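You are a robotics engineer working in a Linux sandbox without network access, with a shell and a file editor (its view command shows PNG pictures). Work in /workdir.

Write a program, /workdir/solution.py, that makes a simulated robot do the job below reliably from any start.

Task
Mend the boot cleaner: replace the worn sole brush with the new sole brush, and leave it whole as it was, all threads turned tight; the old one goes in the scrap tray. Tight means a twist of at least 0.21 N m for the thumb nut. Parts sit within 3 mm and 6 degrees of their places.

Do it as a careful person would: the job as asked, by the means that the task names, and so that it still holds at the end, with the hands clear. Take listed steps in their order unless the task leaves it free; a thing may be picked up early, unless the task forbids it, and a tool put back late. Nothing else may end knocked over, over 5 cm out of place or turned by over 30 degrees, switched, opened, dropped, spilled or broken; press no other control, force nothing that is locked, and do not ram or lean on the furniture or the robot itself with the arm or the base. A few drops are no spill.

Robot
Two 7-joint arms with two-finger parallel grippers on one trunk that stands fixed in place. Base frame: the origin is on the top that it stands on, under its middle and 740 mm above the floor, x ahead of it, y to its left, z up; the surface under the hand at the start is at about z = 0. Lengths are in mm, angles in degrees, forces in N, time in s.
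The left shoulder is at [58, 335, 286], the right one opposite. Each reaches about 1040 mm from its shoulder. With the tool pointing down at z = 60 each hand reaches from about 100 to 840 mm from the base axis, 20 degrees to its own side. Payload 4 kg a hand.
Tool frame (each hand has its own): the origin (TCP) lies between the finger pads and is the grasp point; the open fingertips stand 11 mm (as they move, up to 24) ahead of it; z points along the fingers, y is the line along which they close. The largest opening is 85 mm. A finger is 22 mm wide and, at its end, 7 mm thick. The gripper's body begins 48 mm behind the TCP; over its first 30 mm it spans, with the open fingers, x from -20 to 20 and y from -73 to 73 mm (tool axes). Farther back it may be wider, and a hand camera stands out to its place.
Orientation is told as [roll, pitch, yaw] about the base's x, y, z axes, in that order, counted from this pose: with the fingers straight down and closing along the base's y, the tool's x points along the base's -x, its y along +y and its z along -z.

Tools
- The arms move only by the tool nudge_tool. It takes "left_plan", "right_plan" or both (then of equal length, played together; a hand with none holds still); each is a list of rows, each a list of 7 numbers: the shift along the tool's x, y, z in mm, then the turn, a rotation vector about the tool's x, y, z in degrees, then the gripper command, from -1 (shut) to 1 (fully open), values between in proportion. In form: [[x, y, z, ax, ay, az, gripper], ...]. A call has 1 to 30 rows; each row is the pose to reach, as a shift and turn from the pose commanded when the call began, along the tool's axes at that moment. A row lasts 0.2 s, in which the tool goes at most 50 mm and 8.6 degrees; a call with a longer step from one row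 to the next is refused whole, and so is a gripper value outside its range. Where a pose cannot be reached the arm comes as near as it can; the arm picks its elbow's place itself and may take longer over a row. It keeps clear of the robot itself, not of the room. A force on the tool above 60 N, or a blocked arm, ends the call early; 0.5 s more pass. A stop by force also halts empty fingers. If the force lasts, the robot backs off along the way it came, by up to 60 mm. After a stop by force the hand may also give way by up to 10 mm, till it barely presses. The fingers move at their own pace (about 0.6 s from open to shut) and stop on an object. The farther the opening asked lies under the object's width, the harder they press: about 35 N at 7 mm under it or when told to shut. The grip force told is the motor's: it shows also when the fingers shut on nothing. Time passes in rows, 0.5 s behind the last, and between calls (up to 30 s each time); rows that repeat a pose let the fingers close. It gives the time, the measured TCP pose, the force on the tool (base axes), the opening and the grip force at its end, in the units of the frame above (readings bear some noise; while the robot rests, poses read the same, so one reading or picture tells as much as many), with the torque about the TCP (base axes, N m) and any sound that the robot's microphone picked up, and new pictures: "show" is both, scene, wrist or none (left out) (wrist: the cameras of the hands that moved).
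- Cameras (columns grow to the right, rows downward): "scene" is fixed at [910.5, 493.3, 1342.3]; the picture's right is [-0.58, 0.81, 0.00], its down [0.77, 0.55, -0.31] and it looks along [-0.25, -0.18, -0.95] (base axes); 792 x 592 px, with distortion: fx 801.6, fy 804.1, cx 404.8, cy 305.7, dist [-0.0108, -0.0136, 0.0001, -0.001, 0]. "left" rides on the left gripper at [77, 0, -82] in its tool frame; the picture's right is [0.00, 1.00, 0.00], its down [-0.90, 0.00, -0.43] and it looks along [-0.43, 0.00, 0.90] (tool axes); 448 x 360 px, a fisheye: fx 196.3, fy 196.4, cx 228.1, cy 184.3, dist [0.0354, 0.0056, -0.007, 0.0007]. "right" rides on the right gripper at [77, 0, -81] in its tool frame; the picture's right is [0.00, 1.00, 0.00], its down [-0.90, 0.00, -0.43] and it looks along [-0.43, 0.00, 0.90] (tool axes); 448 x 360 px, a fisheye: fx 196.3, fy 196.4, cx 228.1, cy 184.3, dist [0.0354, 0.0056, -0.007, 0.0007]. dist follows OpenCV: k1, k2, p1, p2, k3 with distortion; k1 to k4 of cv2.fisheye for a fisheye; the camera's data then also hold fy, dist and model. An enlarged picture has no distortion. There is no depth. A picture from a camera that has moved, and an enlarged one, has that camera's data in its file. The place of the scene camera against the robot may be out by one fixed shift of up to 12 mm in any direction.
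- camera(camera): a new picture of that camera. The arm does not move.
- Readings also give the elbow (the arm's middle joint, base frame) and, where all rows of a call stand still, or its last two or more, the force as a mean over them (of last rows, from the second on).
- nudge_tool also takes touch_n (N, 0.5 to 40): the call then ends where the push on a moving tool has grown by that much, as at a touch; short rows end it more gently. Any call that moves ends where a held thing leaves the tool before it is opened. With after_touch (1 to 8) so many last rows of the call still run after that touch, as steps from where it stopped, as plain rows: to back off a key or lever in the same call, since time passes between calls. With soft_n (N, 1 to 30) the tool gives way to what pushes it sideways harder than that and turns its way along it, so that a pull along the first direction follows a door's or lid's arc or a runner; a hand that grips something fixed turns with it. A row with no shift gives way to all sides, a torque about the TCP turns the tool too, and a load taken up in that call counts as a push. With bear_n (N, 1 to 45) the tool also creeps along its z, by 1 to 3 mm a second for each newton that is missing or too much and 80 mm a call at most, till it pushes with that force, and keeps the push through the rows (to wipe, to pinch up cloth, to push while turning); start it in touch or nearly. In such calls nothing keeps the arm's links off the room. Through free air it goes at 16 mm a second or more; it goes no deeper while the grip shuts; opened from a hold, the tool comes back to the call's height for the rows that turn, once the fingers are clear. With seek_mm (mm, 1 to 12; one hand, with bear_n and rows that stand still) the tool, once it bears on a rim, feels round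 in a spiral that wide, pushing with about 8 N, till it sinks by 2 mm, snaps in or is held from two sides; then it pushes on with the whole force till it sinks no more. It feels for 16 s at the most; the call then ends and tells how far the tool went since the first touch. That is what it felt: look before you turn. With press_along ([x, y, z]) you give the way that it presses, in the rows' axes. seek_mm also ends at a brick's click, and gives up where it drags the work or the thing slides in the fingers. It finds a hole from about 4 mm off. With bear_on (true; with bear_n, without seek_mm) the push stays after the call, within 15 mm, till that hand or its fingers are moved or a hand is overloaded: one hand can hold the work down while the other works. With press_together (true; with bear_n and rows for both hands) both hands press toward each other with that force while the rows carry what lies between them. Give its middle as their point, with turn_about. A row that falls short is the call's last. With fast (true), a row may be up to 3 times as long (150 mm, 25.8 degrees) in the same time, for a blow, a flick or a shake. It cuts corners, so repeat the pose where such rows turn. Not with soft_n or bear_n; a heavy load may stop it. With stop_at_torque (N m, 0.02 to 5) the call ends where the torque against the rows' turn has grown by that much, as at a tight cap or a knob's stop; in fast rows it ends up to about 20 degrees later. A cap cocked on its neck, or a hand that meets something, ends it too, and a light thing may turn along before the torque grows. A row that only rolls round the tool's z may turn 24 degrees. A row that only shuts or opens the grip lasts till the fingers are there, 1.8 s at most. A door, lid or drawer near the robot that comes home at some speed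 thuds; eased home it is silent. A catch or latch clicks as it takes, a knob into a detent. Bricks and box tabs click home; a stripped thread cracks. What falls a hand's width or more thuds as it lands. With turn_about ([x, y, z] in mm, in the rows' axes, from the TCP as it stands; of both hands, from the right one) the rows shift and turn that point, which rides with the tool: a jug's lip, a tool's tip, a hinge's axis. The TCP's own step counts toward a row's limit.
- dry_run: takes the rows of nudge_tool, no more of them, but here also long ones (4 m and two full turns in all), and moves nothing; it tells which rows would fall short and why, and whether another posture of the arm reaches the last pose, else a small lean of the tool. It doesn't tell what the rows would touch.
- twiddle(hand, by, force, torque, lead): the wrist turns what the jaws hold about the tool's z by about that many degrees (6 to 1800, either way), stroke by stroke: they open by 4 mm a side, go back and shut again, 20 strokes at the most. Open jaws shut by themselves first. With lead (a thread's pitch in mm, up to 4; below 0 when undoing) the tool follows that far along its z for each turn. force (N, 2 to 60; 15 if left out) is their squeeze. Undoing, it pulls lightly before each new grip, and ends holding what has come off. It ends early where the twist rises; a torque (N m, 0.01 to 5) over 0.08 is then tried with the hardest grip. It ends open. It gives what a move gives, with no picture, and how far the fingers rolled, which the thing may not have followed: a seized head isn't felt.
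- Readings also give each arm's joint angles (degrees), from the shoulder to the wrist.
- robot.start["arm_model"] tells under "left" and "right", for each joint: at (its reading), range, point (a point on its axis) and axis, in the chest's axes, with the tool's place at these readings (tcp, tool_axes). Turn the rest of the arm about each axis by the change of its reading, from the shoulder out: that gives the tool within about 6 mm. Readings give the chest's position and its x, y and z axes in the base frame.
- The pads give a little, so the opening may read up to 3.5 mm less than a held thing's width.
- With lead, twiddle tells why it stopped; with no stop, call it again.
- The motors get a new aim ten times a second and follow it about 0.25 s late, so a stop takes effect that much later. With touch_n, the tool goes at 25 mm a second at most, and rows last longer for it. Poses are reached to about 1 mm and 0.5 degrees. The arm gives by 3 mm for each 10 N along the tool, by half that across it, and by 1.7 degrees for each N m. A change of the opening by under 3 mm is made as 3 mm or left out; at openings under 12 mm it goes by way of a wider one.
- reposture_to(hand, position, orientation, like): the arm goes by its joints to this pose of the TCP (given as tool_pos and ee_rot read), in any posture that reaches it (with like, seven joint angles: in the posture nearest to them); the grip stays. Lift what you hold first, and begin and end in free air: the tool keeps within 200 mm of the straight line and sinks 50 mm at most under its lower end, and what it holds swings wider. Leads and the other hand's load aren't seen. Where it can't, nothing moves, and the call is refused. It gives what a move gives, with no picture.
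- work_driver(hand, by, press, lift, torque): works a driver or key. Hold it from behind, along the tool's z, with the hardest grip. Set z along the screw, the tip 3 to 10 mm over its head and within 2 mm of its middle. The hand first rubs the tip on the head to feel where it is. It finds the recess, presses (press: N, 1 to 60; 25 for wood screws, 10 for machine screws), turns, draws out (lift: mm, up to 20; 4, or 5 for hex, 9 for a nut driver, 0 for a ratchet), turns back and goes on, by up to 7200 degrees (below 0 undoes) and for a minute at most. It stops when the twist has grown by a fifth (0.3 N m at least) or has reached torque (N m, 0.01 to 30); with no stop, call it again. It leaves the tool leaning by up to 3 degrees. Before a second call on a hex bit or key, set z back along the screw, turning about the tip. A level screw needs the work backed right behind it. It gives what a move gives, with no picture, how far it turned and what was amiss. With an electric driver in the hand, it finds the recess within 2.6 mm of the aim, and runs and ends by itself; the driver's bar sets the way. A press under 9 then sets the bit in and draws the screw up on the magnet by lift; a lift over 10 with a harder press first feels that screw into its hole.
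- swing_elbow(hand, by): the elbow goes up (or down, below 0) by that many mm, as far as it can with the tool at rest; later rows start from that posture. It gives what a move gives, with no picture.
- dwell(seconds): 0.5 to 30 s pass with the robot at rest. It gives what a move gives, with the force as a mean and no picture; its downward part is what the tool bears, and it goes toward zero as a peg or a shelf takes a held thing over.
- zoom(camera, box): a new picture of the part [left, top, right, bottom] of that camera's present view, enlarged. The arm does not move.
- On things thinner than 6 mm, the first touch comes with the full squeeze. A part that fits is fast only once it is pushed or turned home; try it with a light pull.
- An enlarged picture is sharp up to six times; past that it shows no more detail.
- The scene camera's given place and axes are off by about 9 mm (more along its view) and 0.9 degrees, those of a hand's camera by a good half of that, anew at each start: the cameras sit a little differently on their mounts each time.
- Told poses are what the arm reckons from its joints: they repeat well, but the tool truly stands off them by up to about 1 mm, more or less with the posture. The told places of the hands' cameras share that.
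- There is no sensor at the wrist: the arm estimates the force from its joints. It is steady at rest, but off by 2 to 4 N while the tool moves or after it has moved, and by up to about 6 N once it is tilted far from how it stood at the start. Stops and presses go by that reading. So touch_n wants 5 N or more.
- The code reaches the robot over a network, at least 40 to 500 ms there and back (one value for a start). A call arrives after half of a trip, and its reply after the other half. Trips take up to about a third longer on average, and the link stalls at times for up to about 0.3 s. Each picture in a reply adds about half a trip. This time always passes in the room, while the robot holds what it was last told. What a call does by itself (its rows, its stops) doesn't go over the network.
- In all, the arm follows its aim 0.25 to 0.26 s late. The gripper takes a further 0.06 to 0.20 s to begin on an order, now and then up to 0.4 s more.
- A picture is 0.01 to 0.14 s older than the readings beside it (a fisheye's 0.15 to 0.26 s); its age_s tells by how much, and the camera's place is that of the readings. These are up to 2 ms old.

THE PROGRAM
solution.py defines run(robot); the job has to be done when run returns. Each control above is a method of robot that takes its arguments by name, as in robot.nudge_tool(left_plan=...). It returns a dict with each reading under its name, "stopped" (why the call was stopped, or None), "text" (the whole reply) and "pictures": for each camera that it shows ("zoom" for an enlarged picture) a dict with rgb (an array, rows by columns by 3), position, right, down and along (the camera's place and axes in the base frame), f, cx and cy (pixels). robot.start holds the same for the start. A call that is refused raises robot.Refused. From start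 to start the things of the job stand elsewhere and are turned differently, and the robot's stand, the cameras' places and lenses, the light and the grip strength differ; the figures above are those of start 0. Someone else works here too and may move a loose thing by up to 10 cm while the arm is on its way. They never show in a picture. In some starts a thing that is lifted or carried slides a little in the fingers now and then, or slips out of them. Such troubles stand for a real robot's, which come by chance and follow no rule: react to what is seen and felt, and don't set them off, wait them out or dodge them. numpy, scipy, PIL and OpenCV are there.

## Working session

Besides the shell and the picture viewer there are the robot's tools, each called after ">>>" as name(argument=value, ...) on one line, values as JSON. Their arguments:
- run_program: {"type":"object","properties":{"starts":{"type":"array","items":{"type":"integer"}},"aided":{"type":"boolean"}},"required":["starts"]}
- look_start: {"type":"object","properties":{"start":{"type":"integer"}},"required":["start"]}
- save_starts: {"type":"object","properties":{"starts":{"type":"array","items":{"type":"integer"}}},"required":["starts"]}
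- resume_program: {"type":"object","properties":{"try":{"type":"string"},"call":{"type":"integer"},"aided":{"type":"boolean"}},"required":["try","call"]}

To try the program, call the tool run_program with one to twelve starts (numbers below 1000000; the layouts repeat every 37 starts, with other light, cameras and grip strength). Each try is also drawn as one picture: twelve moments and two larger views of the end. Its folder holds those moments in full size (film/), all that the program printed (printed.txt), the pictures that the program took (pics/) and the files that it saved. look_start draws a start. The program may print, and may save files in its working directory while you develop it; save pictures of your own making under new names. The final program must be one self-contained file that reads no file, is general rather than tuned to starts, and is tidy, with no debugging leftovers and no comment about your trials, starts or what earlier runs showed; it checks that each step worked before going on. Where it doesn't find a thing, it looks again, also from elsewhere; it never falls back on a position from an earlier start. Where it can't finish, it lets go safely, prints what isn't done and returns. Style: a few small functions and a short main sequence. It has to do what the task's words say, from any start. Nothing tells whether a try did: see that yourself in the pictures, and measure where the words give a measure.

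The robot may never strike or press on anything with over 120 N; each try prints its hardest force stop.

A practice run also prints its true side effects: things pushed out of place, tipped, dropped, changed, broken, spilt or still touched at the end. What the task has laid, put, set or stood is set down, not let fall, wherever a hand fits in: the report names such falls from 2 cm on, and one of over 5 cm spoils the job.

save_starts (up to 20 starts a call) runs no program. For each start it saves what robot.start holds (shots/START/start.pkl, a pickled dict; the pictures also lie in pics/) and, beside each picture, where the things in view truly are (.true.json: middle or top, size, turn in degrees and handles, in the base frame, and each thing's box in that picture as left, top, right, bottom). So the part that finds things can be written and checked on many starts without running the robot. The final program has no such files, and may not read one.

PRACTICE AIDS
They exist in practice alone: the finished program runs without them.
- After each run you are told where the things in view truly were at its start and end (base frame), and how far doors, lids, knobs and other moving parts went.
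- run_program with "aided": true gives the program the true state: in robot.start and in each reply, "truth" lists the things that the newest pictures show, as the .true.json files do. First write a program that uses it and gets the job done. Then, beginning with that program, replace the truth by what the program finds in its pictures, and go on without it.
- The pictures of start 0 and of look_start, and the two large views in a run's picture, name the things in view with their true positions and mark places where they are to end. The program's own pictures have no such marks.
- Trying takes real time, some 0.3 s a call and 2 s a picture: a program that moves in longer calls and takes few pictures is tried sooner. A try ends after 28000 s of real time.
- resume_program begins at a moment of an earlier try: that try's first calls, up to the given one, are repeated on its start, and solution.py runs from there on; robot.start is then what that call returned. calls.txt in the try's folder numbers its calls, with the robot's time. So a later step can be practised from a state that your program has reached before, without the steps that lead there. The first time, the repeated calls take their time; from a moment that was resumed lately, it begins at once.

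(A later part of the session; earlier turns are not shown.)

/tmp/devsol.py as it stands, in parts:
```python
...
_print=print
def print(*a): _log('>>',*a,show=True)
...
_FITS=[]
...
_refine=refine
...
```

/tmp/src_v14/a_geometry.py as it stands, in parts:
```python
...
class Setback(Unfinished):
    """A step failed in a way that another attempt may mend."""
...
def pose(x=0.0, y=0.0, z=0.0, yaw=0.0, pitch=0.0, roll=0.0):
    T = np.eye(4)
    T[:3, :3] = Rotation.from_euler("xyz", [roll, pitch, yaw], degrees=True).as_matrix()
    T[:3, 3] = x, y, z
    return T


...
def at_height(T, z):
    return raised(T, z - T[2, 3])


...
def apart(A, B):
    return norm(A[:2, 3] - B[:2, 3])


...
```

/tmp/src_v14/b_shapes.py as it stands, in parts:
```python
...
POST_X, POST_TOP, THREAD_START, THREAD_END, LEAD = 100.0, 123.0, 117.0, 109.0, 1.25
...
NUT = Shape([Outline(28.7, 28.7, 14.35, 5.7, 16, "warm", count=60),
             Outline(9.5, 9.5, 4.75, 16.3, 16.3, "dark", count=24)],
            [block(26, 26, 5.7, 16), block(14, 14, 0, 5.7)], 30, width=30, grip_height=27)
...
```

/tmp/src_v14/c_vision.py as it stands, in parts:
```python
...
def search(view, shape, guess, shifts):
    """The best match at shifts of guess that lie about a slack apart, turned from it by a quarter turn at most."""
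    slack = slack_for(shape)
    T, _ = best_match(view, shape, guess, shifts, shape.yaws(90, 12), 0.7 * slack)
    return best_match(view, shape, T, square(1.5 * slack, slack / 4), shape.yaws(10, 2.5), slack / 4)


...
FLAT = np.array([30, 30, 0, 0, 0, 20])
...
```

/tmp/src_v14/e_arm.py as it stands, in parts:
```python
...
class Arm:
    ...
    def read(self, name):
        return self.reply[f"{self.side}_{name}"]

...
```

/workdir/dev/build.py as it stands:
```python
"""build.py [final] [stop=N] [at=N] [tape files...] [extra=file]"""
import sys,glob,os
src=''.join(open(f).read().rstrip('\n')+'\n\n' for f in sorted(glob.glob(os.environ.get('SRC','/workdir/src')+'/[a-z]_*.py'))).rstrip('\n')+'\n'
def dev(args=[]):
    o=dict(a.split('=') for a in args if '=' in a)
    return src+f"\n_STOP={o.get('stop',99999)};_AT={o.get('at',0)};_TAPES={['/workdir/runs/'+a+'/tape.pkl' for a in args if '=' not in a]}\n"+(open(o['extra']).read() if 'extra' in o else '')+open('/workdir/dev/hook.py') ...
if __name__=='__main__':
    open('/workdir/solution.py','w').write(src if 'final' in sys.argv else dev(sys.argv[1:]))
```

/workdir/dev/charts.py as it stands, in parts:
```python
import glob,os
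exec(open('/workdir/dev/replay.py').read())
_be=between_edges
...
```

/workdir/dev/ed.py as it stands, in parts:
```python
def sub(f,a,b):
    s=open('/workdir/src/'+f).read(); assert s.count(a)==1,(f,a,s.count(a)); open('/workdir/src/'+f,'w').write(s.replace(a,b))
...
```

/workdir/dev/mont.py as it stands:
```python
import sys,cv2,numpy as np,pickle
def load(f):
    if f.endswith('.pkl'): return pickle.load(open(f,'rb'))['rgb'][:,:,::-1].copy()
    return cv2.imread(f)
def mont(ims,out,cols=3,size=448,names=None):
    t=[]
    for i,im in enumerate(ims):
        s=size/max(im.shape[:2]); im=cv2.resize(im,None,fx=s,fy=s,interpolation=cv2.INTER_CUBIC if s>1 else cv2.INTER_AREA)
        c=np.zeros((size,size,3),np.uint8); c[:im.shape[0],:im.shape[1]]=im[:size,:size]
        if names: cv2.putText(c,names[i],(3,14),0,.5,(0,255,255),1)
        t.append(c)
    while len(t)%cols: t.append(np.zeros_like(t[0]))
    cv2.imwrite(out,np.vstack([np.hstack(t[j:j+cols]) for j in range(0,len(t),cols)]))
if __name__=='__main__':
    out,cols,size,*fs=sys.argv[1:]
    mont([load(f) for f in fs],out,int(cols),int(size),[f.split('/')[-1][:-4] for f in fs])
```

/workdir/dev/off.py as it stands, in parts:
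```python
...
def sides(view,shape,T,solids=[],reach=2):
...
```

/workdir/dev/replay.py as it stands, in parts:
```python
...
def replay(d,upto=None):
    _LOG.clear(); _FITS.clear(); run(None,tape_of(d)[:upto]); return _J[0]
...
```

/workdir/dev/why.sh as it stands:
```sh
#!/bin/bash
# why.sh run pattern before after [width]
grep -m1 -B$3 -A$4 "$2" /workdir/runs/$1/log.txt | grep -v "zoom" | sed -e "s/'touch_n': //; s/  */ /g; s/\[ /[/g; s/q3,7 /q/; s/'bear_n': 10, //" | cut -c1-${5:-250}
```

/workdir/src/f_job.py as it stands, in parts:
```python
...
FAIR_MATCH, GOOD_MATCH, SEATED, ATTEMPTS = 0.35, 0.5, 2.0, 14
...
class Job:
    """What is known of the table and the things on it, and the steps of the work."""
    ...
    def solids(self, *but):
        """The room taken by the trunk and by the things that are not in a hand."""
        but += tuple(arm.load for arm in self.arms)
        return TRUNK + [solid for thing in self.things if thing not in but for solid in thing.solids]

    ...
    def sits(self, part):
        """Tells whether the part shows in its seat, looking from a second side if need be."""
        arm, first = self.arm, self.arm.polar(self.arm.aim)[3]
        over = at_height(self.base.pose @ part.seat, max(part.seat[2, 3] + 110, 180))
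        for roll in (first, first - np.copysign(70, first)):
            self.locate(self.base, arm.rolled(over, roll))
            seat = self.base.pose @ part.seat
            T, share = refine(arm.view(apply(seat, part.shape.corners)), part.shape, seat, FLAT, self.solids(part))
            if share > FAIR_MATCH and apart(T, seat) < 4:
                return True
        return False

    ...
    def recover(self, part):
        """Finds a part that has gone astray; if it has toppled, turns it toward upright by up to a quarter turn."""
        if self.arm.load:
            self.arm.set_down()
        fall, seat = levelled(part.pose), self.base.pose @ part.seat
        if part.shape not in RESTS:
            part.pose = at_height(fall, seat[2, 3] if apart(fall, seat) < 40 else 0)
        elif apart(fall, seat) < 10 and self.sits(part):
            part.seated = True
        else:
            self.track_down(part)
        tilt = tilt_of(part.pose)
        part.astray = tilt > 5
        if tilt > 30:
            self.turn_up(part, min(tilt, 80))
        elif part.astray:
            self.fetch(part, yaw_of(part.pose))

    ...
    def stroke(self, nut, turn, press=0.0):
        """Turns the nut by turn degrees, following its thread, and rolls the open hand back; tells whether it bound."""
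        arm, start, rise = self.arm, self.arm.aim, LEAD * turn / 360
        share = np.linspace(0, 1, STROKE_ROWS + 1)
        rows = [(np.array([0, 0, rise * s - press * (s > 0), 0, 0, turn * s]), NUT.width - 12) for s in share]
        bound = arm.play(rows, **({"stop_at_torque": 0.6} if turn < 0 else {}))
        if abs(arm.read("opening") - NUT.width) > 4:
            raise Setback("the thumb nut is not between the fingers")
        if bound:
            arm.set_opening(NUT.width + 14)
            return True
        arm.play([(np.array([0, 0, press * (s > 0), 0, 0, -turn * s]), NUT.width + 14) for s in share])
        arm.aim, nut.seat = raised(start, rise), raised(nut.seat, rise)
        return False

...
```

>>> run_program(starts=[1071,1049,1057,1017,1033,1016,1010,1021,1023,1009,1030,1018], aided=true)

```text
start 1071: the program ran to its end; ended at 1150 s after 424 calls; force stops 0; side effects: none; picture: runs/043_start1071/film.png
truly, at the start (base frame, mm): boot cleaner base middle [219.0, 38.0, 62.0], turned 58.0 degrees; keeper frame middle [219.0, 38.0, 42.0], turned 58.0 degrees; new sole brush middle [269.0, 363.0, 20.0], turned 78.0 degrees; side brush middle [172.0, -37.0, 71.0], turned 58.0 degrees; side brush middle [267.0, 112.0, 71.0], turned -122.0 degrees; thumb nut middle [166.0, -47.0, 117.0], turned 58.0 degrees; thumb nut middle [273.0, 122.0, 117.0], turned 58.0 degrees; worn sole brush middle [219.0, 38.0, 34.0], turned 58.0 degrees; scrap top [325.0, -330.0, 4.0], turned 90.0 degrees
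truly, at the end (base frame, mm): boot cleaner base middle [219.0, 38.0, 62.0], turned 58.0 degrees; keeper frame middle [219.0, 37.0, 42.0], turned 58.0 degrees; new sole brush middle [219.0, 38.0, 34.0], turned 58.0 degrees; side brush middle [173.0, -37.0, 71.0], turned 58.0 degrees; side brush middle [267.0, 113.0, 71.0], turned -123.0 degrees; thumb nut middle [166.0, -47.0, 117.0], turned 26.0 degrees; thumb nut middle [273.0, 122.0, 117.0], turned 37.0 degrees; worn sole brush middle [325.0, -328.0, 24.0], turned -90.0 degrees; scrap top [325.0, -330.0, 4.0], turned 90.0 degrees
>> the thumb nut slipped from the fingers; trying again
>> The boot cleaner is mended.
calls 424 time 1149.5 cpu 23

start 1049: the program ran to its end; ended at 1228 s after 418 calls; force stops 0; side effects: none; picture: runs/043_start1049/film.png
truly, at the start (base frame, mm): boot cleaner base middle [202.0, -31.0, 62.0], turned 81.0 degrees; keeper frame middle [202.0, -31.0, 42.0], turned 81.0 degrees; new sole brush middle [253.0, 225.0, 20.0], turned 102.0 degrees; side brush middle [188.0, -118.0, 71.0], turned 81.0 degrees; side brush middle [217.0, 56.0, 71.0], turned -99.0 degrees; thumb nut middle [186.0, -129.0, 117.0], turned 81.0 degrees; thumb nut middle [219.0, 68.0, 117.0], turned 81.0 degrees; worn sole brush middle [202.0, -31.0, 34.0], turned 81.0 degrees; scrap top [225.0, -330.0, 4.0], turned 90.0 degrees; scrap tray middle [225.0, -330.0, 15.0], turned 90.0 degrees
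truly, at the end (base frame, mm): boot cleaner base middle [202.0, -31.0, 62.0], turned 81.0 degrees; keeper frame middle [202.0, -31.0, 42.0], turned 81.0 degrees; new sole brush middle [202.0, -30.0, 34.0], turned 80.0 degrees; side brush middle [187.0, -118.0, 71.0], turned 81.0 degrees; side brush middle [216.0, 57.0, 71.0], turned -100.0 degrees; thumb nut middle [186.0, -129.0, 117.0], turned 48.0 degrees; thumb nut middle [219.0, 68.0, 117.0], turned 54.0 degrees; worn sole brush middle [224.0, -329.0, 24.0], turned 90.0 degrees; scrap top [225.0, -330.0, 4.0], turned 90.0 degrees
>> the fingers missed the thumb nut; trying again
>> The boot cleaner is mended.
calls 418 time 1228.3 cpu 21

start 1057: the program ran to its end; ended at 1078 s after 389 calls; force stops 0; side effects: none; picture: runs/043_start1057/film.png
truly, at the start (base frame, mm): boot cleaner base middle [486.0, 142.0, 62.0], turned 174.0 degrees; keeper frame middle [486.0, 142.0, 42.0], turned 174.0 degrees; new sole brush middle [230.0, 227.0, 20.0], turned -160.0 degrees; side brush middle [574.0, 132.0, 71.0], turned 174.0 degrees; side brush middle [398.0, 151.0, 71.0], turned -6.0 degrees; thumb nut middle [585.0, 131.0, 117.0], turned 174.0 degrees; thumb nut middle [387.0, 153.0, 117.0], turned 174.0 degrees; worn sole brush middle [486.0, 142.0, 34.0], turned 174.0 degrees; scrap top [780.0, 275.0, 4.0], turned 180.0 degrees; leaflet middle [498.0, -158.0, 133.0], turned -174.0 degrees
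truly, at the end (base frame, mm): boot cleaner base middle [486.0, 142.0, 62.0], turned 174.0 degrees; keeper frame middle [487.0, 142.0, 42.0], turned 174.0 degrees; new sole brush middle [486.0, 142.0, 34.0], turned 173.0 degrees; side brush middle [575.0, 133.0, 71.0], turned 174.0 degrees; side brush middle [399.0, 151.0, 71.0], turned -6.0 degrees; thumb nut middle [586.0, 131.0, 117.0], turned 154.0 degrees; thumb nut middle [387.0, 153.0, 117.0], turned 158.0 degrees; worn sole brush middle [780.0, 275.0, 24.0], turned 180.0 degrees; scrap top [780.0, 275.0, 4.0], turned 180.0 degrees; leaflet middle [498.0, -158.0, 133.0], turned -174.0 degrees; scrap tray middle [780.0, 275.0, 15.0], turned 180.0 degrees
>> The boot cleaner is mended.
calls 389 time 1077.8 cpu 22

start 1017: the program ran to its end; ended at 1313 s after 434 calls; force stops 0; side effects: none; picture: runs/043_start1017/film.png
truly, at the start (base frame, mm): boot cleaner base middle [204.0, 8.0, 62.0], turned 84.0 degrees; keeper frame middle [204.0, 8.0, 42.0], turned 84.0 degrees; new sole brush middle [249.0, 213.0, 20.0], turned 176.0 degrees; side brush middle [195.0, -79.0, 71.0], turned 84.0 degrees; side brush middle [213.0, 96.0, 71.0], turned -96.0 degrees; thumb nut middle [194.0, -91.0, 117.0], turned 84.0 degrees; thumb nut middle [214.0, 108.0, 117.0], turned 84.0 degrees; worn sole brush middle [204.0, 8.0, 34.0], turned 84.0 degrees; scrap top [225.0, -330.0, 4.0], turned 90.0 degrees; scrap tray middle [225.0, -330.0, 15.0], turned 90.0 degrees
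truly, at the end (base frame, mm): boot cleaner base middle [204.0, 9.0, 62.0], turned 84.0 degrees; keeper frame middle [203.0, 8.0, 42.0], turned 84.0 degrees; new sole brush middle [203.0, 9.0, 34.0], turned -96.0 degrees; side brush middle [194.0, -80.0, 71.0], turned 84.0 degrees; side brush middle [212.0, 96.0, 71.0], turned -95.0 degrees; thumb nut middle [193.0, -91.0, 117.0], turned 66.0 degrees; thumb nut middle [214.0, 108.0, 117.0], turned 79.0 degrees; worn sole brush middle [225.0, -330.0, 24.0], turned 90.0 degrees; scrap top [225.0, -330.0, 4.0], turned 90.0 degrees
>> the thumb nut has moved out of the right hand's reach; trying again
>> the thumb nut had to be brought to a handier place; trying again
>> The boot cleaner is mended.
calls 434 time 1312.4 cpu 27

start 1033: the program ran to its end; ended at 1066 s after 400 calls; force stops 0; side effects: none; picture: runs/043_start1033/film.png
truly, at the start (base frame, mm): boot cleaner base middle [309.0, -286.0, 62.0], turned 98.0 degrees; keeper frame middle [309.0, -286.0, 42.0], turned 98.0 degrees; new sole brush middle [272.0, 42.0, 20.0], turned -162.0 degrees; side brush middle [321.0, -373.0, 71.0], turned 98.0 degrees; side brush middle [296.0, -198.0, 71.0], turned -82.0 degrees; thumb nut middle [323.0, -385.0, 117.0], turned 98.0 degrees; thumb nut middle [294.0, -187.0, 117.0], turned 98.0 degrees; worn sole brush middle [309.0, -286.0, 34.0], turned 98.0 degrees; scrap top [375.0, -580.0, 4.0], turned 90.0 degrees; scrap tray middle [375.0, -580.0, 15.0], turned 90.0 degrees
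truly, at the end (base frame, mm): boot cleaner base middle [309.0, -286.0, 62.0], turned 98.0 degrees; keeper frame middle [309.0, -286.0, 42.0], turned 98.0 degrees; new sole brush middle [309.0, -286.0, 34.0], turned 98.0 degrees; side brush middle [321.0, -374.0, 71.0], turned 98.0 degrees; side brush middle [296.0, -199.0, 71.0], turned -81.0 degrees; thumb nut middle [323.0, -384.0, 117.0], turned 83.0 degrees; thumb nut middle [294.0, -187.0, 117.0], turned 78.0 degrees; worn sole brush middle [374.0, -579.0, 24.0], turned 90.0 degrees; scrap top [375.0, -580.0, 4.0], turned 90.0 degrees; scrap tray middle [375.0, -580.0, 15.0], turned 90.0 degrees
>> The boot cleaner is mended.
calls 400 time 1065.8 cpu 23

start 1016: the program ran to its end; ended at 1133 s after 405 calls; force stops 0; side effects: none; picture: runs/043_start1016/film.png
truly, at the start (base frame, mm): boot cleaner base middle [283.0, -252.0, 62.0], turned 93.0 degrees; keeper frame middle [283.0, -252.0, 42.0], turned 93.0 degrees; new sole brush middle [257.0, 79.0, 20.0], turned -31.0 degrees; side brush middle [288.0, -340.0, 71.0], turned 93.0 degrees; side brush middle [279.0, -164.0, 71.0], turned -87.0 degrees; thumb nut middle [288.0, -352.0, 117.0], turned 93.0 degrees; thumb nut middle [278.0, -152.0, 117.0], turned 93.0 degrees; worn sole brush middle [283.0, -252.0, 34.0], turned 93.0 degrees; scrap top [325.0, -530.0, 4.0], turned 90.0 degrees; scrap tray middle [325.0, -530.0, 15.0], turned 90.0 degrees
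truly, at the end (base frame, mm): boot cleaner base middle [283.0, -252.0, 62.0], turned 93.0 degrees; keeper frame middle [283.0, -253.0, 42.0], turned 93.0 degrees; new sole brush middle [284.0, -252.0, 34.0], turned -87.0 degrees; side brush middle [288.0, -341.0, 71.0], turned 93.0 degrees; side brush middle [278.0, -163.0, 71.0], turned -87.0 degrees; thumb nut middle [289.0, -352.0, 117.0], turned 82.0 degrees; thumb nut middle [278.0, -152.0, 117.0], turned 70.0 degrees; worn sole brush middle [325.0, -528.0, 24.0], turned 90.0 degrees; scrap top [325.0, -530.0, 4.0], turned 90.0 degrees; scrap tray middle [325.0, -530.0, 15.0], turned 90.0 degrees
>> The boot cleaner is mended.
calls 405 time 1133.0 cpu 21

start 1010: the program ran to its end; ended at 311 s after 104 calls; force stops 0; side effects: none; picture: runs/043_start1010/film.png
truly, at the start (base frame, mm): boot cleaner base middle [493.0, 246.0, 62.0], turned -174.0 degrees; keeper frame middle [493.0, 246.0, 42.0], turned -174.0 degrees; new sole brush middle [163.0, 114.0, 20.0], turned -111.0 degrees; side brush middle [581.0, 255.0, 71.0], turned -174.0 degrees; side brush middle [405.0, 237.0, 71.0], turned 6.0 degrees; thumb nut middle [593.0, 257.0, 117.0], turned -174.0 degrees; thumb nut middle [394.0, 236.0, 117.0], turned -174.0 degrees; worn sole brush middle [493.0, 246.0, 34.0], turned -174.0 degrees; scrap top [780.0, 275.0, 4.0], turned 180.0 degrees; leaflet middle [463.0, -218.0, 133.0], turned -169.0 degrees
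truly, at the end (base frame, mm): boot cleaner base middle [493.0, 246.0, 62.0], turned -174.0 degrees; keeper frame middle [493.0, 246.0, 42.0], turned -174.0 degrees; new sole brush middle [163.0, 114.0, 20.0], turned -111.0 degrees; side brush middle [581.0, 255.0, 72.0], turned -174.0 degrees; side brush middle [405.0, 237.0, 71.0], turned 6.0 degrees; thumb nut middle [593.0, 257.0, 124.0], turned -169.0 degrees; thumb nut middle [394.0, 236.0, 117.0], turned -174.0 degrees; worn sole brush middle [493.0, 246.0, 34.0], turned -174.0 degrees; scrap top [780.0, 275.0, 4.0], turned 180.0 degrees; scrap tray middle [780.0, 275.0, 15.0], turned 180.0 degrees
>> the thumb nut slipped from the fingers; trying again
>> Stopped: the thumb nut is not to be found. Not done: take off the thumb nut, take off the thumb nut, lay down the side brush, lay down the side brush, lay down the keeper frame, discard the worn sole brush, put in the new sole brush, put in the keeper frame, put in the side brush, put in the side brush, put on the thumb nut, put on the thumb nut.
calls 104 time 310.7 cpu 19

start 1021: the program ran to its end; ended at 1125 s after 388 calls; force stops 0; side effects: none; picture: runs/043_start1021/film.png
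truly, at the start (base frame, mm): boot cleaner base middle [400.0, 264.0, 62.0], turned 159.0 degrees; keeper frame middle [400.0, 264.0, 42.0], turned 159.0 degrees; new sole brush middle [122.0, 141.0, 20.0], turned 64.0 degrees; side brush middle [483.0, 232.0, 71.0], turned 159.0 degrees; side brush middle [318.0, 296.0, 71.0], turned -21.0 degrees; thumb nut middle [494.0, 228.0, 117.0], turned 159.0 degrees; thumb nut middle [307.0, 300.0, 117.0], turned 159.0 degrees; worn sole brush middle [400.0, 264.0, 34.0], turned 159.0 degrees; scrap top [780.0, 275.0, 4.0], turned 180.0 degrees
truly, at the end (base frame, mm): boot cleaner base middle [400.0, 264.0, 62.0], turned 159.0 degrees; keeper frame middle [400.0, 265.0, 42.0], turned 159.0 degrees; new sole brush middle [401.0, 265.0, 34.0], turned -21.0 degrees; side brush middle [483.0, 233.0, 71.0], turned 159.0 degrees; side brush middle [319.0, 295.0, 71.0], turned -21.0 degrees; thumb nut middle [494.0, 228.0, 117.0], turned 139.0 degrees; thumb nut middle [307.0, 301.0, 117.0], turned 133.0 degrees; worn sole brush middle [780.0, 275.0, 24.0], turned 180.0 degrees; scrap top [780.0, 275.0, 4.0], turned 180.0 degrees; scrap tray middle [780.0, 275.0, 15.0], turned 180.0 degrees
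>> The boot cleaner is mended.
calls 388 time 1124.5 cpu 22

start 1023: the program ran to its end; ended at 1207 s after 408 calls; force stops 0; side effects: none; picture: runs/043_start1023/film.png
truly, at the start (base frame, mm): boot cleaner base middle [466.0, 178.0, 62.0], turned -151.0 degrees; keeper frame middle [466.0, 178.0, 42.0], turned -151.0 degrees; new sole brush middle [175.0, 203.0, 20.0], turned 110.0 degrees; side brush middle [543.0, 221.0, 71.0], turned -151.0 degrees; side brush middle [389.0, 135.0, 71.0], turned 29.0 degrees; thumb nut middle [554.0, 227.0, 117.0], turned -151.0 degrees; thumb nut middle [379.0, 130.0, 117.0], turned -151.0 degrees; worn sole brush middle [466.0, 178.0, 34.0], turned -151.0 degrees; scrap top [780.0, 275.0, 4.0], turned 180.0 degrees; leaflet middle [349.0, -192.0, 133.0], turned 171.0 degrees
truly, at the end (base frame, mm): boot cleaner base middle [466.0, 178.0, 62.0], turned -151.0 degrees; keeper frame middle [467.0, 179.0, 42.0], turned -151.0 degrees; new sole brush middle [467.0, 178.0, 34.0], turned 29.0 degrees; side brush middle [543.0, 220.0, 71.0], turned -151.0 degrees; side brush middle [389.0, 136.0, 71.0], turned 29.0 degrees; thumb nut middle [554.0, 227.0, 117.0], turned -167.0 degrees; thumb nut middle [379.0, 130.0, 117.0], turned -177.0 degrees; worn sole brush middle [781.0, 273.0, 24.0], turned -180.0 degrees; scrap top [780.0, 275.0, 4.0], turned 180.0 degrees; scrap tray middle [780.0, 275.0, 15.0], turned 180.0 degrees
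>> the keeper frame slipped from the fingers; trying again
>> The boot cleaner is mended.
calls 408 time 1206.5 cpu 22

start 1009: the program ran to its end; ended at 1073 s after 393 calls; force stops 0; side effects: none; picture: runs/043_start1009/film.png
truly, at the start (base frame, mm): boot cleaner base middle [248.0, 6.0, 62.0], turned 28.0 degrees; keeper frame middle [248.0, 6.0, 42.0], turned 28.0 degrees; new sole brush middle [295.0, 397.0, 20.0], turned 84.0 degrees; side brush middle [170.0, -36.0, 71.0], turned 28.0 degrees; side brush middle [325.0, 47.0, 71.0], turned -152.0 degrees; thumb nut middle [159.0, -41.0, 117.0], turned 28.0 degrees; thumb nut middle [336.0, 53.0, 117.0], turned 28.0 degrees; worn sole brush middle [248.0, 6.0, 34.0], turned 28.0 degrees; scrap top [375.0, -380.0, 4.0], turned 90.0 degrees; scrap tray middle [375.0, -380.0, 15.0], turned 90.0 degrees
truly, at the end (base frame, mm): boot cleaner base middle [248.0, 6.0, 62.0], turned 28.0 degrees; keeper frame middle [248.0, 6.0, 42.0], turned 28.0 degrees; new sole brush middle [248.0, 6.0, 34.0], turned -152.0 degrees; side brush middle [170.0, -36.0, 71.0], turned 28.0 degrees; side brush middle [325.0, 48.0, 71.0], turned -152.0 degrees; thumb nut middle [160.0, -41.0, 117.0], turned 12.0 degrees; thumb nut middle [336.0, 53.0, 117.0], turned 9.0 degrees; worn sole brush middle [374.0, -381.0, 24.0], turned -90.0 degrees; scrap top [375.0, -380.0, 4.0], turned 90.0 degrees
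>> The boot cleaner is mended.
calls 393 time 1072.8 cpu 22

start 1030: the program ran to its end; ended at 977 s after 370 calls; force stops 0; side effects: none; picture: runs/043_start1030/film.png
truly, at the start (base frame, mm): boot cleaner base middle [171.0, 73.0, 62.0], turned 100.0 degrees; keeper frame middle [171.0, 73.0, 42.0], turned 100.0 degrees; new sole brush middle [426.0, 197.0, 20.0], turned -88.0 degrees; side brush middle [186.0, -14.0, 71.0], turned 100.0 degrees; side brush middle [155.0, 160.0, 71.0], turned -80.0 degrees; thumb nut middle [188.0, -26.0, 117.0], turned 100.0 degrees; thumb nut middle [153.0, 171.0, 117.0], turned 100.0 degrees; worn sole brush middle [171.0, 73.0, 34.0], turned 100.0 degrees; scrap top [375.0, -280.0, 4.0], turned 90.0 degrees
truly, at the end (base frame, mm): boot cleaner base middle [171.0, 73.0, 62.0], turned 100.0 degrees; keeper frame middle [171.0, 72.0, 42.0], turned 100.0 degrees; new sole brush middle [171.0, 72.0, 34.0], turned -80.0 degrees; side brush middle [185.0, -14.0, 71.0], turned 100.0 degrees; side brush middle [155.0, 160.0, 71.0], turned -80.0 degrees; thumb nut middle [188.0, -26.0, 117.0], turned 85.0 degrees; thumb nut middle [153.0, 171.0, 117.0], turned 82.0 degrees; worn sole brush middle [375.0, -280.0, 24.0], turned 90.0 degrees; scrap top [375.0, -280.0, 4.0], turned 90.0 degrees; scrap tray middle [375.0, -280.0, 15.0], turned 90.0 degrees; leaflet middle [-190.0, -16.0, 133.0], turned 90.0 degrees
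>> The boot cleaner is mended.
calls 370 time 977.2 cpu 20

start 1018: the program ran to its end; ended at 1126 s after 428 calls; force stops 0; side effects: none; picture: runs/043_start1018/film.png
truly, at the start (base frame, mm): boot cleaner base middle [246.0, 10.0, 62.0], turned 27.0 degrees; keeper frame middle [246.0, 10.0, 42.0], turned 27.0 degrees; new sole brush middle [259.0, 220.0, 20.0], turned 147.0 degrees; side brush middle [168.0, -31.0, 71.0], turned 27.0 degrees; side brush middle [324.0, 50.0, 71.0], turned -153.0 degrees; thumb nut middle [157.0, -36.0, 117.0], turned 27.0 degrees; thumb nut middle [335.0, 55.0, 117.0], turned 27.0 degrees; worn sole brush middle [246.0, 10.0, 34.0], turned 27.0 degrees; scrap top [325.0, -330.0, 4.0], turned 90.0 degrees; scrap tray middle [325.0, -330.0, 15.0], turned 90.0 degrees
truly, at the end (base frame, mm): boot cleaner base middle [246.0, 10.0, 62.0], turned 27.0 degrees; keeper frame middle [246.0, 9.0, 42.0], turned 27.0 degrees; new sole brush middle [246.0, 10.0, 34.0], turned 27.0 degrees; side brush middle [168.0, -31.0, 71.0], turned 27.0 degrees; side brush middle [324.0, 50.0, 71.0], turned -153.0 degrees; thumb nut middle [157.0, -36.0, 117.0], turned 10.0 degrees; thumb nut middle [335.0, 55.0, 117.0], turned 6.0 degrees; worn sole brush middle [324.0, -329.0, 24.0], turned -90.0 degrees; scrap top [325.0, -330.0, 4.0], turned 90.0 degrees
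>> the keeper frame slipped from the fingers; trying again
>> The boot cleaner is mended.
calls 428 time 1125.7 cpu 22
```

```bash
cd /workdir; bash dev/why.sh 043_start1010 "slipped" 22 16 260; grep -l "leant on" runs/04[23]*/log.txt; grep -c "did not get" runs/043*/log.txt | grep -v :0
```

```text
 #48 l 19 t168.4 p[592.8 256.4 143.2] r[0. -0.1 -61.9] F[-0.6 2.9 -1.1] Tz-0.25 o29.2/38.8 q34,-107 
 #49 l 19 t173.3 p[592.4 255. 142.9] r[0.1 -0.2 45.6] F[1.3 -1.1 0. ] Tz-0.02 o44.4/0.0 q-31,108 
 #50 l 19 t178.4 p[592.7 256.1 144.5] r[0.2 0.1 -61.8] F[0.5 2.1 0.2] Tz0.01 o30.0/38.8 q34,-107 
 #51 l 19 t183.5 p[593. 254.5 144.2] r[-0.1 0.2 45.5] F[-0.3 -1.7 0.4] Tz-0.12 o44.0/0.1 q-32,108 
 #52 l 19 t188.7 p[592.6 256.4 144.8] r[-0.2 0. -61.6] F[-0.3 1.6 0.4] Tz-0.04 o29.6/38.5 q34,-107 
 #53 l 19 t193.6 p[592.6 254.5 144.5] r[-0.2 0.1 45.9] F[0.3 1.3 0.1] Tz-0.21 o44.4/0.1 q-31,108 
 #54 l 1 t195.0 p[592.6 254.5 144.6] r[-0.2 0.1 46.1] F[0.4 1.3 0.1] Tz-0.22 o48.4/0.1 q-31,108 
 #55 l 1 {15} t196.9 p[592.5 254.9 175.6] r[-0.2 0.1 46.1] F[0.3 0. -1.5] Tz-0.13 o48.4/0.1 q-32,109 
move thumb nut
pick thumb nut
locate base
 #56 l 21 t202.1 p[592.9 254.4 212.2] r[0.2 0.1 178.7] F[1.6 -1.5 -0.7] Tz-0.11 o54.4/0.1 q0,-6 
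 #57 l 5 t203.8 p[592.8 254.6 214.6] r[0.2 0. -174.5] F[0.4 -0.5 -2.2] Tz-0.05 o54.4/0.0 q2,-12 
 fit#58 BASE [492.2 244. 0. 5.8 0. 0. ] share 0.94
 #59 l 9 t206.7 p[593. 255. 168.] r[0.2 0. -174.5] F[0.1 -0.5 0.5] Tz-0.07 o54.4/0.2 q2,-12 
 #60 l 1 {6.0} t208.3 p[592.9 255.2 143.9] r[0.2 0. -174.5] F[0. -0.5 0.8] Tz-0.2 o54.4/0.1 q2,-12 
 #61 l 1 t209.7 p[592.9 255.5 143.8] r[0.1 0. -174.5] F[0.1 0.5 0.5] Tz-0.25 o30.0/38.9 q2,-12 
 #62 l 5 {7} t211.4 p[592.8 254.4 151.8] r[0.2 0.1 -174.5] F[1.1 0.2 -1.9] Tz-0.25 o30.0/38.7 q2,-12 
 #63 l 1 {12} t212.5 p[592.5 254.6 161.9] r[0.2 0. -174.5] F[1.1 -0.3 -0.8] Tz-0.16 o30.0/39.1 q2,-12 
place thumb nut
 #64 l 21 t214.0 p[595.4 239.8 187.6] r[0.1 0.1 -176.4] F[2. -0.1 0.6] Tz-0.22 o14.4/0.0 q1,-12 ['STOP5 the held thing left the tool']
>> the thumb nut slipped from the fingers; trying again
 #65 l 1 t215.3 p[595.4 239.7 187.6] r[0.2 0.1 -176.4] F[1.4 -0.5 0.4] Tz-0.18 o48.4/0.0 q1,-12 
 #66 l 1 {15} t217.2 p[595.4 240.1 217.6] r[0.2 0.1 -176.5] F[1.3 -1.7 -1.5] Tz-0.15 o48.4/0.1 q1,-12 
recover thumb nut
track_down thumb nut
 #67 l 10 t219.9 p[595.4 240.6 340.2] r[0.1 0.3 170.5] F[0.1 -0.5 -0.1] Tz-0.1 o48.4/0.0 q-1,-0 
 #68 camera {'camera': 'left'}
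 #69 l 21 t225.5 p[596. 239.4 340.1] r[0. -0.1 -79.7] F[0.2 -0.8 0.3] Tz-0.09 o48.4/0.0 q22,-102 
 #70 l 1 t226.4 p[596. 239.4 340.1] r[0. -0.1 -79.7] F[0.5 -0.9 0.4] Tz-0.08 o48.4/0.1 q22,-102 
 #71 camera {'camera': 'left'}
 #72 l 21 t232.0 p[596.3 239.8 339.7] r[-0.1 -0.1 148.2] F[0.6 -1. 0.1] Tz-0.02 o48.4/0.1 q-6,20 
 #73 l 16 t235.9 p[595.8 240.1 340. ] r[-0.2 0.1 60.6] F[0.3 -1.5 -0.4] Tz-0.05 o48.4/0.1 q-25,101 
 #74 camera {'camera': 'left'}
 #75 l 21 t241.5 p[465.5 51.9 406. ] r[0.1 0.4 -169.1] F[0.8 -0.5 -0.7] Tz-0.18 o48.4/0.0 q-1,-46 
 #76 l 8 t243.8 p[428.5 22.3 420.2] r[0.1 0.3 -140.2] F[2.2 -0.9 -1.8] Tz0.02 o48.4/0.0 q4,-78 
 #77 camera {'camera': 'left'}
 #78 l 15 t248.1 p[541.3 330.5 419.7] r[0.1 0.1 -179.8] F[0.1 -1.2 0.7] Tz-0.25 o48.4/0.0 q3,1 
```

```bash
cd /workdir && bash dev/why.sh 043_start1049 "fingers missed" 14 26 220
```

```text
locate base
 #355 r 21 t1019.7 p[217.1 67.6 179.7] r[0.1 -0.1 -99.5] F[0.4 1.8 -1.4] Tz0.04 o48.0/0.0 q-42,-10 
 #356 r 1 t1020.7 p[218.8 67.4 179.9] r[0.1 -0.1 -99.5] F[0.3 1.8 -1.2] Tz0.18 o48.0/0.0 q-42,-10 
 #357 r swing_elbow {'by': 200} t1022.5 p[218.6 67.4 180.1] r[0. 0. -99.5] F[-0.3 2.3 -1.5] Tz0.15 o48.0/0.1 q-24,1 ['right hand out of reach, approached as far as the arm can: row 1']
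 fit#358 BASE [203.4 -31.6 0. 80.6 0. 0. ] share 1.00
pick thumb nut
locate thumb nut
 #359 r 12 t1026.6 p[199.6 165.5 97.1] r[0. 0. -104.7] F[-1.6 0.2 -2.8] Tz-0.03 o54.0/0.0 q-18,-11 
 fit#360 NUT [200.6 165.4 0. -135. 0. 0. ] share 0.97
 #361 r 9 t1029.9 p[200.1 165.8 50.7] r[0. -0.1 -104.7] F[-1.3 0.6 -1.4] Tz0.12 o54.0/0.1 q-16,-12 
 #362 r 1 {6.0} t1031.8 p[199.7 166. 25.3] r[0. -0.1 -104.7] F[-1. -0.3 -0.9] Tz0.12 o54.0/0.0 q-15,-13 
 #363 r 1 t1033.4 p[199.8 166.2 26.8] r[0. -0.1 -104.7] F[-1.4 -0.1 -1.4] Tz0.04 o14.0/0.0 q-15,-13 
>> the fingers missed the thumb nut; trying again
 #364 r 1 t1034.9 p[199.8 166.2 26.7] r[0. -0.1 -104.7] F[-1.3 -0.2 -1.5] Tz0.03 o48.0/0.1 q-15,-13 
 #365 r 1 {15} t1037.0 p[200.4 166.2 57.1] r[0. 0. -104.7] F[-0.6 0.5 -1.3] Tz0.07 o48.0/0.0 q-16,-12 
put_on thumb nut
move thumb nut base
locate base
 #366 r 12 t1040.4 p[219.5 67.4 179.5] r[-0.1 -0.2 -99.1] F[0.5 1.8 -2. ] Tz0.05 o48.0/0.1 q-22,2 
 fit#367 BASE [203.3 -31.5 0. 80.6 0. 0. ] share 1.00
pick thumb nut
locate thumb nut
 #368 r 13 t1044.7 p[199.9 166.2 97.2] r[0.1 -0.2 -134.8] F[-1.3 -1.4 0.5] Tz-0.11 o54.0/0.1 q-11,-36 
 fit#369 NUT [197.6 165.4 0. -135. 0. 0. ] share 0.00
 #370 r 13 t1048.8 p[183.6 108. 269.9] r[0.2 -0.1 -105.8] F[-0.7 1.7 -1.2] Tz-0.13 o54.0/0.1 q-21,-8 
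 #371 camera {'camera': 'right'}
 #372 r 13 t1052.9 p[213.2 218.6 96.5] r[0.1 0. -134.8] F[-0.3 2. -0.6] Tz0.14 o54.0/0.1 q-11,-36 
 fit#373 NUT [215.5 214.7 0. -135. 0. 0. ] share 1.00
 #374 r 9 t1056.7 p[215.5 215.3 52.8] r[0.1 0. -134.8] F[-1.5 -0.1 -0.6] Tz0.02 o43.9/0.3 q-10,-36 
 #375 r 1 {6.0} t1058.6 p[216.2 215.1 26.9] r[0.1 0. -134.8] F[-0.2 -0.1 -1.5] Tz0.1 o43.9/0.1 q-10,-36 
 #376 r 1 t1060.0 p[216.1 215. 26.9] r[0.1 0. -134.8] F[-0.2 -0.4 -1.3] Tz0.12 o29.6/39.6 q-10,-36 
 fit#377 NUT [216.6 213.6 0. -135. 0. 0. ] share 0.97
 fit#377 NUT [216.6 213.6 0. -135. 0. 0. ] share 0.97
 hold change [0.7 0.9 -0.3 0. 0. 0. ] now [0.7 0.9 -27.3 -0. 0. 0. ]
 #378 r 4 {7} t1062.3 p[215.1 215.3 34.3] r[0.1 0. -134.8] F[0. 1.5 -1.9] Tz0.04 o29.6/40.1 q-10,-36 
```

```bash
cd /workdir && export OMP_NUM_THREADS=1 OPENBLAS_NUM_THREADS=1 && cat > /tmp/r.py <<'E'
import sys
from multiprocessing import Pool
exec(open('/workdir/dev/replay.py').read())
_sits=Job.sits
def one(d):
    out=[]
    def sits(s,part):
        r=_sits(s,part); n,views,shape,T,R,solids,share=_FITS[-1]; v=views[0]
        def test(p,z):
            seat=at_height(s.base.pose@p.seat,z); T,sh=_refine(v,p.shape,seat,FLAT,s.solids(p)); return round(sh,2),round(apart(T,seat),1)
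        if part in s.sides: out.append(('empty nut',*test(s.nuts[s.sides.index(part)],THREAD_START))); out.append(('side',round(share,2),0))
        if part in s.nuts: out.append(('nut',round(share,2),0))
        if part is s.frame:
            for p in s.sides: out.append(('empty side',*test(p,34)))
        return r
    Job.sits=sits; replay(d); return out
with Pool(2) as p: R=sum(p.map(one,[f'043_start{n}' for n in (1071,1049,1057,1017,1033,1016,1021,1023,1009,1030,1018)],1),[])
for k in ('nut','empty nut','side','empty side'): _print(k,sorted((float(a),float(b)) for n,a,b in R if n==k))
E
python3 /tmp/r.py
```

```text
nut [(0.51, 0.0), (0.58, 0.0), (0.62, 0.0), (0.65, 0.0), (0.68, 0.0), (0.71, 0.0), (0.71, 0.0), (0.71, 0.0), (0.75, 0.0), (0.79, 0.0), (0.82, 0.0), (0.82, 0.0), (0.82, 0.0), (0.94, 0.0), (0.94, 0.0), (0.94, 0.0), (0.94, 0.0), (0.97, 0.0), (0.97, 0.0), (1.0, 0.0), (1.0, 0.0), (1.0, 0.0)]
empty nut [(0.0, 0.0), (0.0, 0.0), (0.0, 0.0), (0.0, 0.0), (0.0, 0.0), (0.0, 0.0), (0.0, 1.4), (0.12, 2.8), (0.15, 2.8), (0.15, 3.1), (0.15, 3.3), (0.15, 3.8), (0.18, 3.2), (0.18, 3.8), (0.18, 4.0), (0.25, 2.5), (0.25, 3.1), (0.3, 2.5), (0.4, 3.2), (0.45, 3.2), (0.48, 3.9), (0.5, 3.1)]
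side [(0.62, 0.0), (0.68, 0.0), (0.68, 0.0), (0.68, 0.0), (0.7, 0.0), (0.7, 0.0), (0.71, 0.0), (0.75, 0.0), (0.75, 0.0), (0.77, 0.0), (0.77, 0.0), (0.79, 0.0), (0.79, 0.0), (0.8, 0.0), (0.8, 0.0), (0.8, 0.0), (0.97, 0.0), (0.97, 0.0), (0.97, 0.0), (1.0, 0.0), (1.0, 0.0), (1.0, 0.0)]
empty side [(0.0, 0.0), (0.0, 0.0), (0.0, 0.0), (0.0, 0.0), (0.0, 0.0), (0.0, 0.0), (0.0, 0.0), (0.0, 0.0), (0.0, 0.0), (0.0, 0.0), (0.0, 0.0), (0.0, 0.0), (0.0, 0.0), (0.0, 0.0), (0.0, 0.0), (0.0, 0.0), (0.0, 0.0), (0.0, 0.0), (0.0, 0.0), (0.0, 0.0), (0.0, 0.0), (0.0, 0.0)]
```

```bash
cd /workdir && export OMP_NUM_THREADS=1 OPENBLAS_NUM_THREADS=1 && grep -l "not between the fingers" runs/*/log.txt | tr '\n' ' '; cat > /tmp/s.py <<'E'
import glob,re,numpy as np,collections
res=collections.defaultdict(list)
for f in sorted(glob.glob('runs/04*/log.txt')):
    L=open(f).read().split('\n')
    for i,l in enumerate(L):
        if l.startswith('sits'):
            base=None
            for m in L[i+1:i+14]:
                if 'fit#' in m:
                    v=np.array([float(x) for x in re.search(r'\[(.*)\]',m).group(1).split()]); name=m.split()[1]
                    if name=='BASE': base=v
                    else:
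                        d=np.array([np.cos(np.radians(base[3])),np.sin(np.radians(base[3]))])*(100 if name in('NUT','SIDE_BRUSH') else 0)
                        res[name].append((round(min(np.linalg.norm(v[:2]-base[:2]-s*d) for s in (1,-1)),1),float(m.split()[-1]))); break
for k,v in res.items(): print(k,len(v),[(float(a),b) for a,b in sorted(v)[-8:]],sorted(b for a,b in v)[:8])
E
python3 /tmp/s.py
```

```text
NEW_BRUSH 39 [(0.8, 0.56), (0.8, 0.56), (0.8, 0.58), (0.8, 0.58), (0.8, 0.86), (0.8, 0.89), (0.9, 0.53), (1.2, 0.54)] [0.5, 0.5, 0.5, 0.5, 0.5, 0.5, 0.51, 0.51]
FRAME 39 [(0.9, 1.0), (1.0, 0.54), (1.0, 0.78), (1.1, 0.8), (1.1, 0.98), (1.1, 1.0), (1.1, 1.0), (1.2, 0.97)] [0.54, 0.63, 0.65, 0.7, 0.78, 0.78, 0.78, 0.8]
SIDE_BRUSH 76 [(1.4, 0.97), (1.5, 0.97), (1.6, 0.7), (1.7, 0.7), (1.7, 0.74), (2.0, 1.0), (2.0, 1.0), (2.7, 1.0)] [0.39, 0.62, 0.62, 0.63, 0.66, 0.66, 0.68, 0.68]
NUT 76 [(1.5, 1.0), (1.5, 1.0), (1.5, 1.0), (1.6, 0.97), (1.6, 0.97), (1.8, 1.0), (2.2, 0.92), (2.2, 0.94)] [0.34, 0.45, 0.5, 0.51, 0.53, 0.58, 0.58, 0.6]
```

```bash
cd /workdir && cat > /tmp/e.py <<'E'
exec(open('/workdir/dev/ed.py').read())
sub('f_job.py','share > FAIR_MATCH and apart(T, seat) < 4:','share > FAIR_MATCH and apart(T, seat) < 3:')
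sub('f_job.py','elif apart(fall, seat) < 10 and self.sits(part):','elif apart(fall, seat) < 80 and fall[2, 3] > 10 and self.sits(part):')
sub('f_job.py','''        if abs(arm.read("opening") - NUT.width) > 4:
            raise Setback("the thumb nut is not between the fingers")
''','''        if arm.read("opening") < NUT.width - 8:
            nut.pose, nut.astray = at_height(nut.pose, 0), True
            raise Setback("the thumb nut is not on its post")
''')
E
python3 /tmp/e.py; grep -n "def recover" -A19 src/f_job.py; grep -n "def stroke" -A48 src/f_job.py
```

```text
418:    def recover(self, part):
419-        """Finds a part that has gone astray; if it has toppled, turns it toward upright by up to a quarter turn."""
420-        if self.arm.load:
421-            self.arm.set_down()
422-        fall, seat = levelled(part.pose), self.base.pose @ part.seat
423-        if part.shape not in RESTS:
424-            part.pose = at_height(fall, seat[2, 3] if apart(fall, seat) < 40 else 0)
425-        elif apart(fall, seat) < 80 and fall[2, 3] > 10 and self.sits(part):
426-            part.seated = True
427-        else:
428-            self.track_down(part)
429-        tilt = tilt_of(part.pose)
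430-        part.astray = tilt > 5
431-        if tilt > 30:
432-            self.turn_up(part, min(tilt, 80))
433-        elif part.astray:
434-            self.fetch(part, yaw_of(part.pose))
435-
436-    def make_room(self, part):
437-        """Stands elsewhere the loose parts that the fingers keep meeting on their way to this one."""
542:    def stroke(self, nut, turn, press=0.0):
543-        """Turns the nut by turn degrees, following its thread, and rolls the open hand back; tells whether it bound."""
544-        arm, start, rise = self.arm, self.arm.aim, LEAD * turn / 360
545-        share = np.linspace(0, 1, STROKE_ROWS + 1)
546-        rows = [(np.array([0, 0, rise * s - press * (s > 0), 0, 0, turn * s]), NUT.width - 12) for s in share]
547-        bound = arm.play(rows, **({"stop_at_torque": 0.6} if turn < 0 else {}))
548-        if arm.read("opening") < NUT.width - 8:
549-            nut.pose, nut.astray = at_height(nut.pose, 0), True
550-            raise Setback("the thumb nut is not on its post")
551-        if bound:
552-            arm.set_opening(NUT.width + 14)
553-            return True
554-        arm.play([(np.array([0, 0, press * (s > 0), 0, 0, -turn * s]), NUT.width + 14) for s in share])
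555-        arm.aim, nut.seat = raised(start, rise), raised(nut.seat, rise)
556-        return False
557-
558-    def take_off(self, nut):
559-        """Undoes the nut and lays it on its spot."""
560-        if nut.seated:
561-            self.reach_nut(nut, -STROKE / 2)
562-            while nut.seat[2, 3] < THREAD_START + 0.5:
563-                self.stroke(nut, STROKE)
564-            nut.seat = at_height(nut.seat, THREAD_START)
565-            self.arm.let_go(NUT)
566-        self.lay_down(nut)
567-
568-    def put_on(self, nut):
569-        """Sets the nut on its post and turns it tight."""
570-        if not nut.seated:
571-            self.put_in(nut)
572-        self.reach_nut(nut, STROKE / 2)
573-        while nut.seat[2, 3] > THREAD_END + 2 and not self.stroke(nut, -STROKE, press=1.0):
574-            pass
575-        arm, stops = self.arm, 0
576-        for _ in range(8):
577-            arm.reply = self.robot.twiddle(hand=arm.side, by=540, torque=TIGHT, lead=LEAD)
578-            arm.aim, why = arm.pose, arm.reply["stopped"] or ""
579-            stops = stops + 1 if "rose to the torque" in why or "too hard" in why else 0
580-            if stops >= 2 and arm.aim[2, 3] < THREAD_END + NUT.grips[0][2, 3] + 3:
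581-                return arm.let_go(NUT)
582-        raise Setback("the thumb nut did not come tight")
583-
584-
585-def run(robot):
586-    job = Job(robot)
587-    steps = [(job.survey, job.base),
588-             *((job.take_off, nut) for nut in job.nuts),
589-             *((job.lay_down, part) for part in (*job.sides, job.frame)),
590-             (job.discard, job.worn),
```

```bash
cd /workdir && python3 dev/build.py at=66 stop=100 043_start1010 && sed -n 64,67p runs/043_start1010/calls.txt
```

```text
64 214.0 s nudge_tool
65 215.3 s nudge_tool
66 217.2 s nudge_tool
67 219.9 s nudge_tool
```

>>> resume_program(try="043_start1010", call=66, aided=true)

```text
start 1010: the program ran to its end; ended at 312 s after 34 calls; force stops 0; side effects: none; picture: runs/044_start1010/film.png
truly, at the start (base frame, mm): boot cleaner base middle [493.0, 246.0, 62.0], turned -174.0 degrees; keeper frame middle [493.0, 246.0, 42.0], turned -174.0 degrees; new sole brush middle [163.0, 114.0, 20.0], turned -111.0 degrees; side brush middle [581.0, 255.0, 71.0], turned -174.0 degrees; side brush middle [405.0, 237.0, 71.0], turned 6.0 degrees; thumb nut middle [593.0, 257.0, 117.0], turned -174.0 degrees; thumb nut middle [394.0, 236.0, 117.0], turned -174.0 degrees; worn sole brush middle [493.0, 246.0, 34.0], turned -174.0 degrees; scrap top [780.0, 275.0, 4.0], turned 180.0 degrees; leaflet middle [463.0, -218.0, 133.0], turned -169.0 degrees
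truly, at the end (base frame, mm): boot cleaner base middle [493.0, 246.0, 62.0], turned -174.0 degrees; keeper frame middle [493.0, 246.0, 42.0], turned -174.0 degrees; new sole brush middle [163.0, 114.0, 20.0], turned -111.0 degrees; side brush middle [581.0, 255.0, 72.0], turned -174.0 degrees; side brush middle [405.0, 237.0, 71.0], turned 6.0 degrees; thumb nut middle [593.0, 256.0, 124.0], turned 86.0 degrees; thumb nut middle [394.0, 236.0, 117.0], turned -174.0 degrees; worn sole brush middle [493.0, 246.0, 34.0], turned -174.0 degrees; scrap top [780.0, 275.0, 4.0], turned 180.0 degrees; scrap tray middle [780.0, 275.0, 15.0], turned 180.0 degrees
>> the thumb nut does not come free; trying again
calls 100 time 311.7 cpu 17
```

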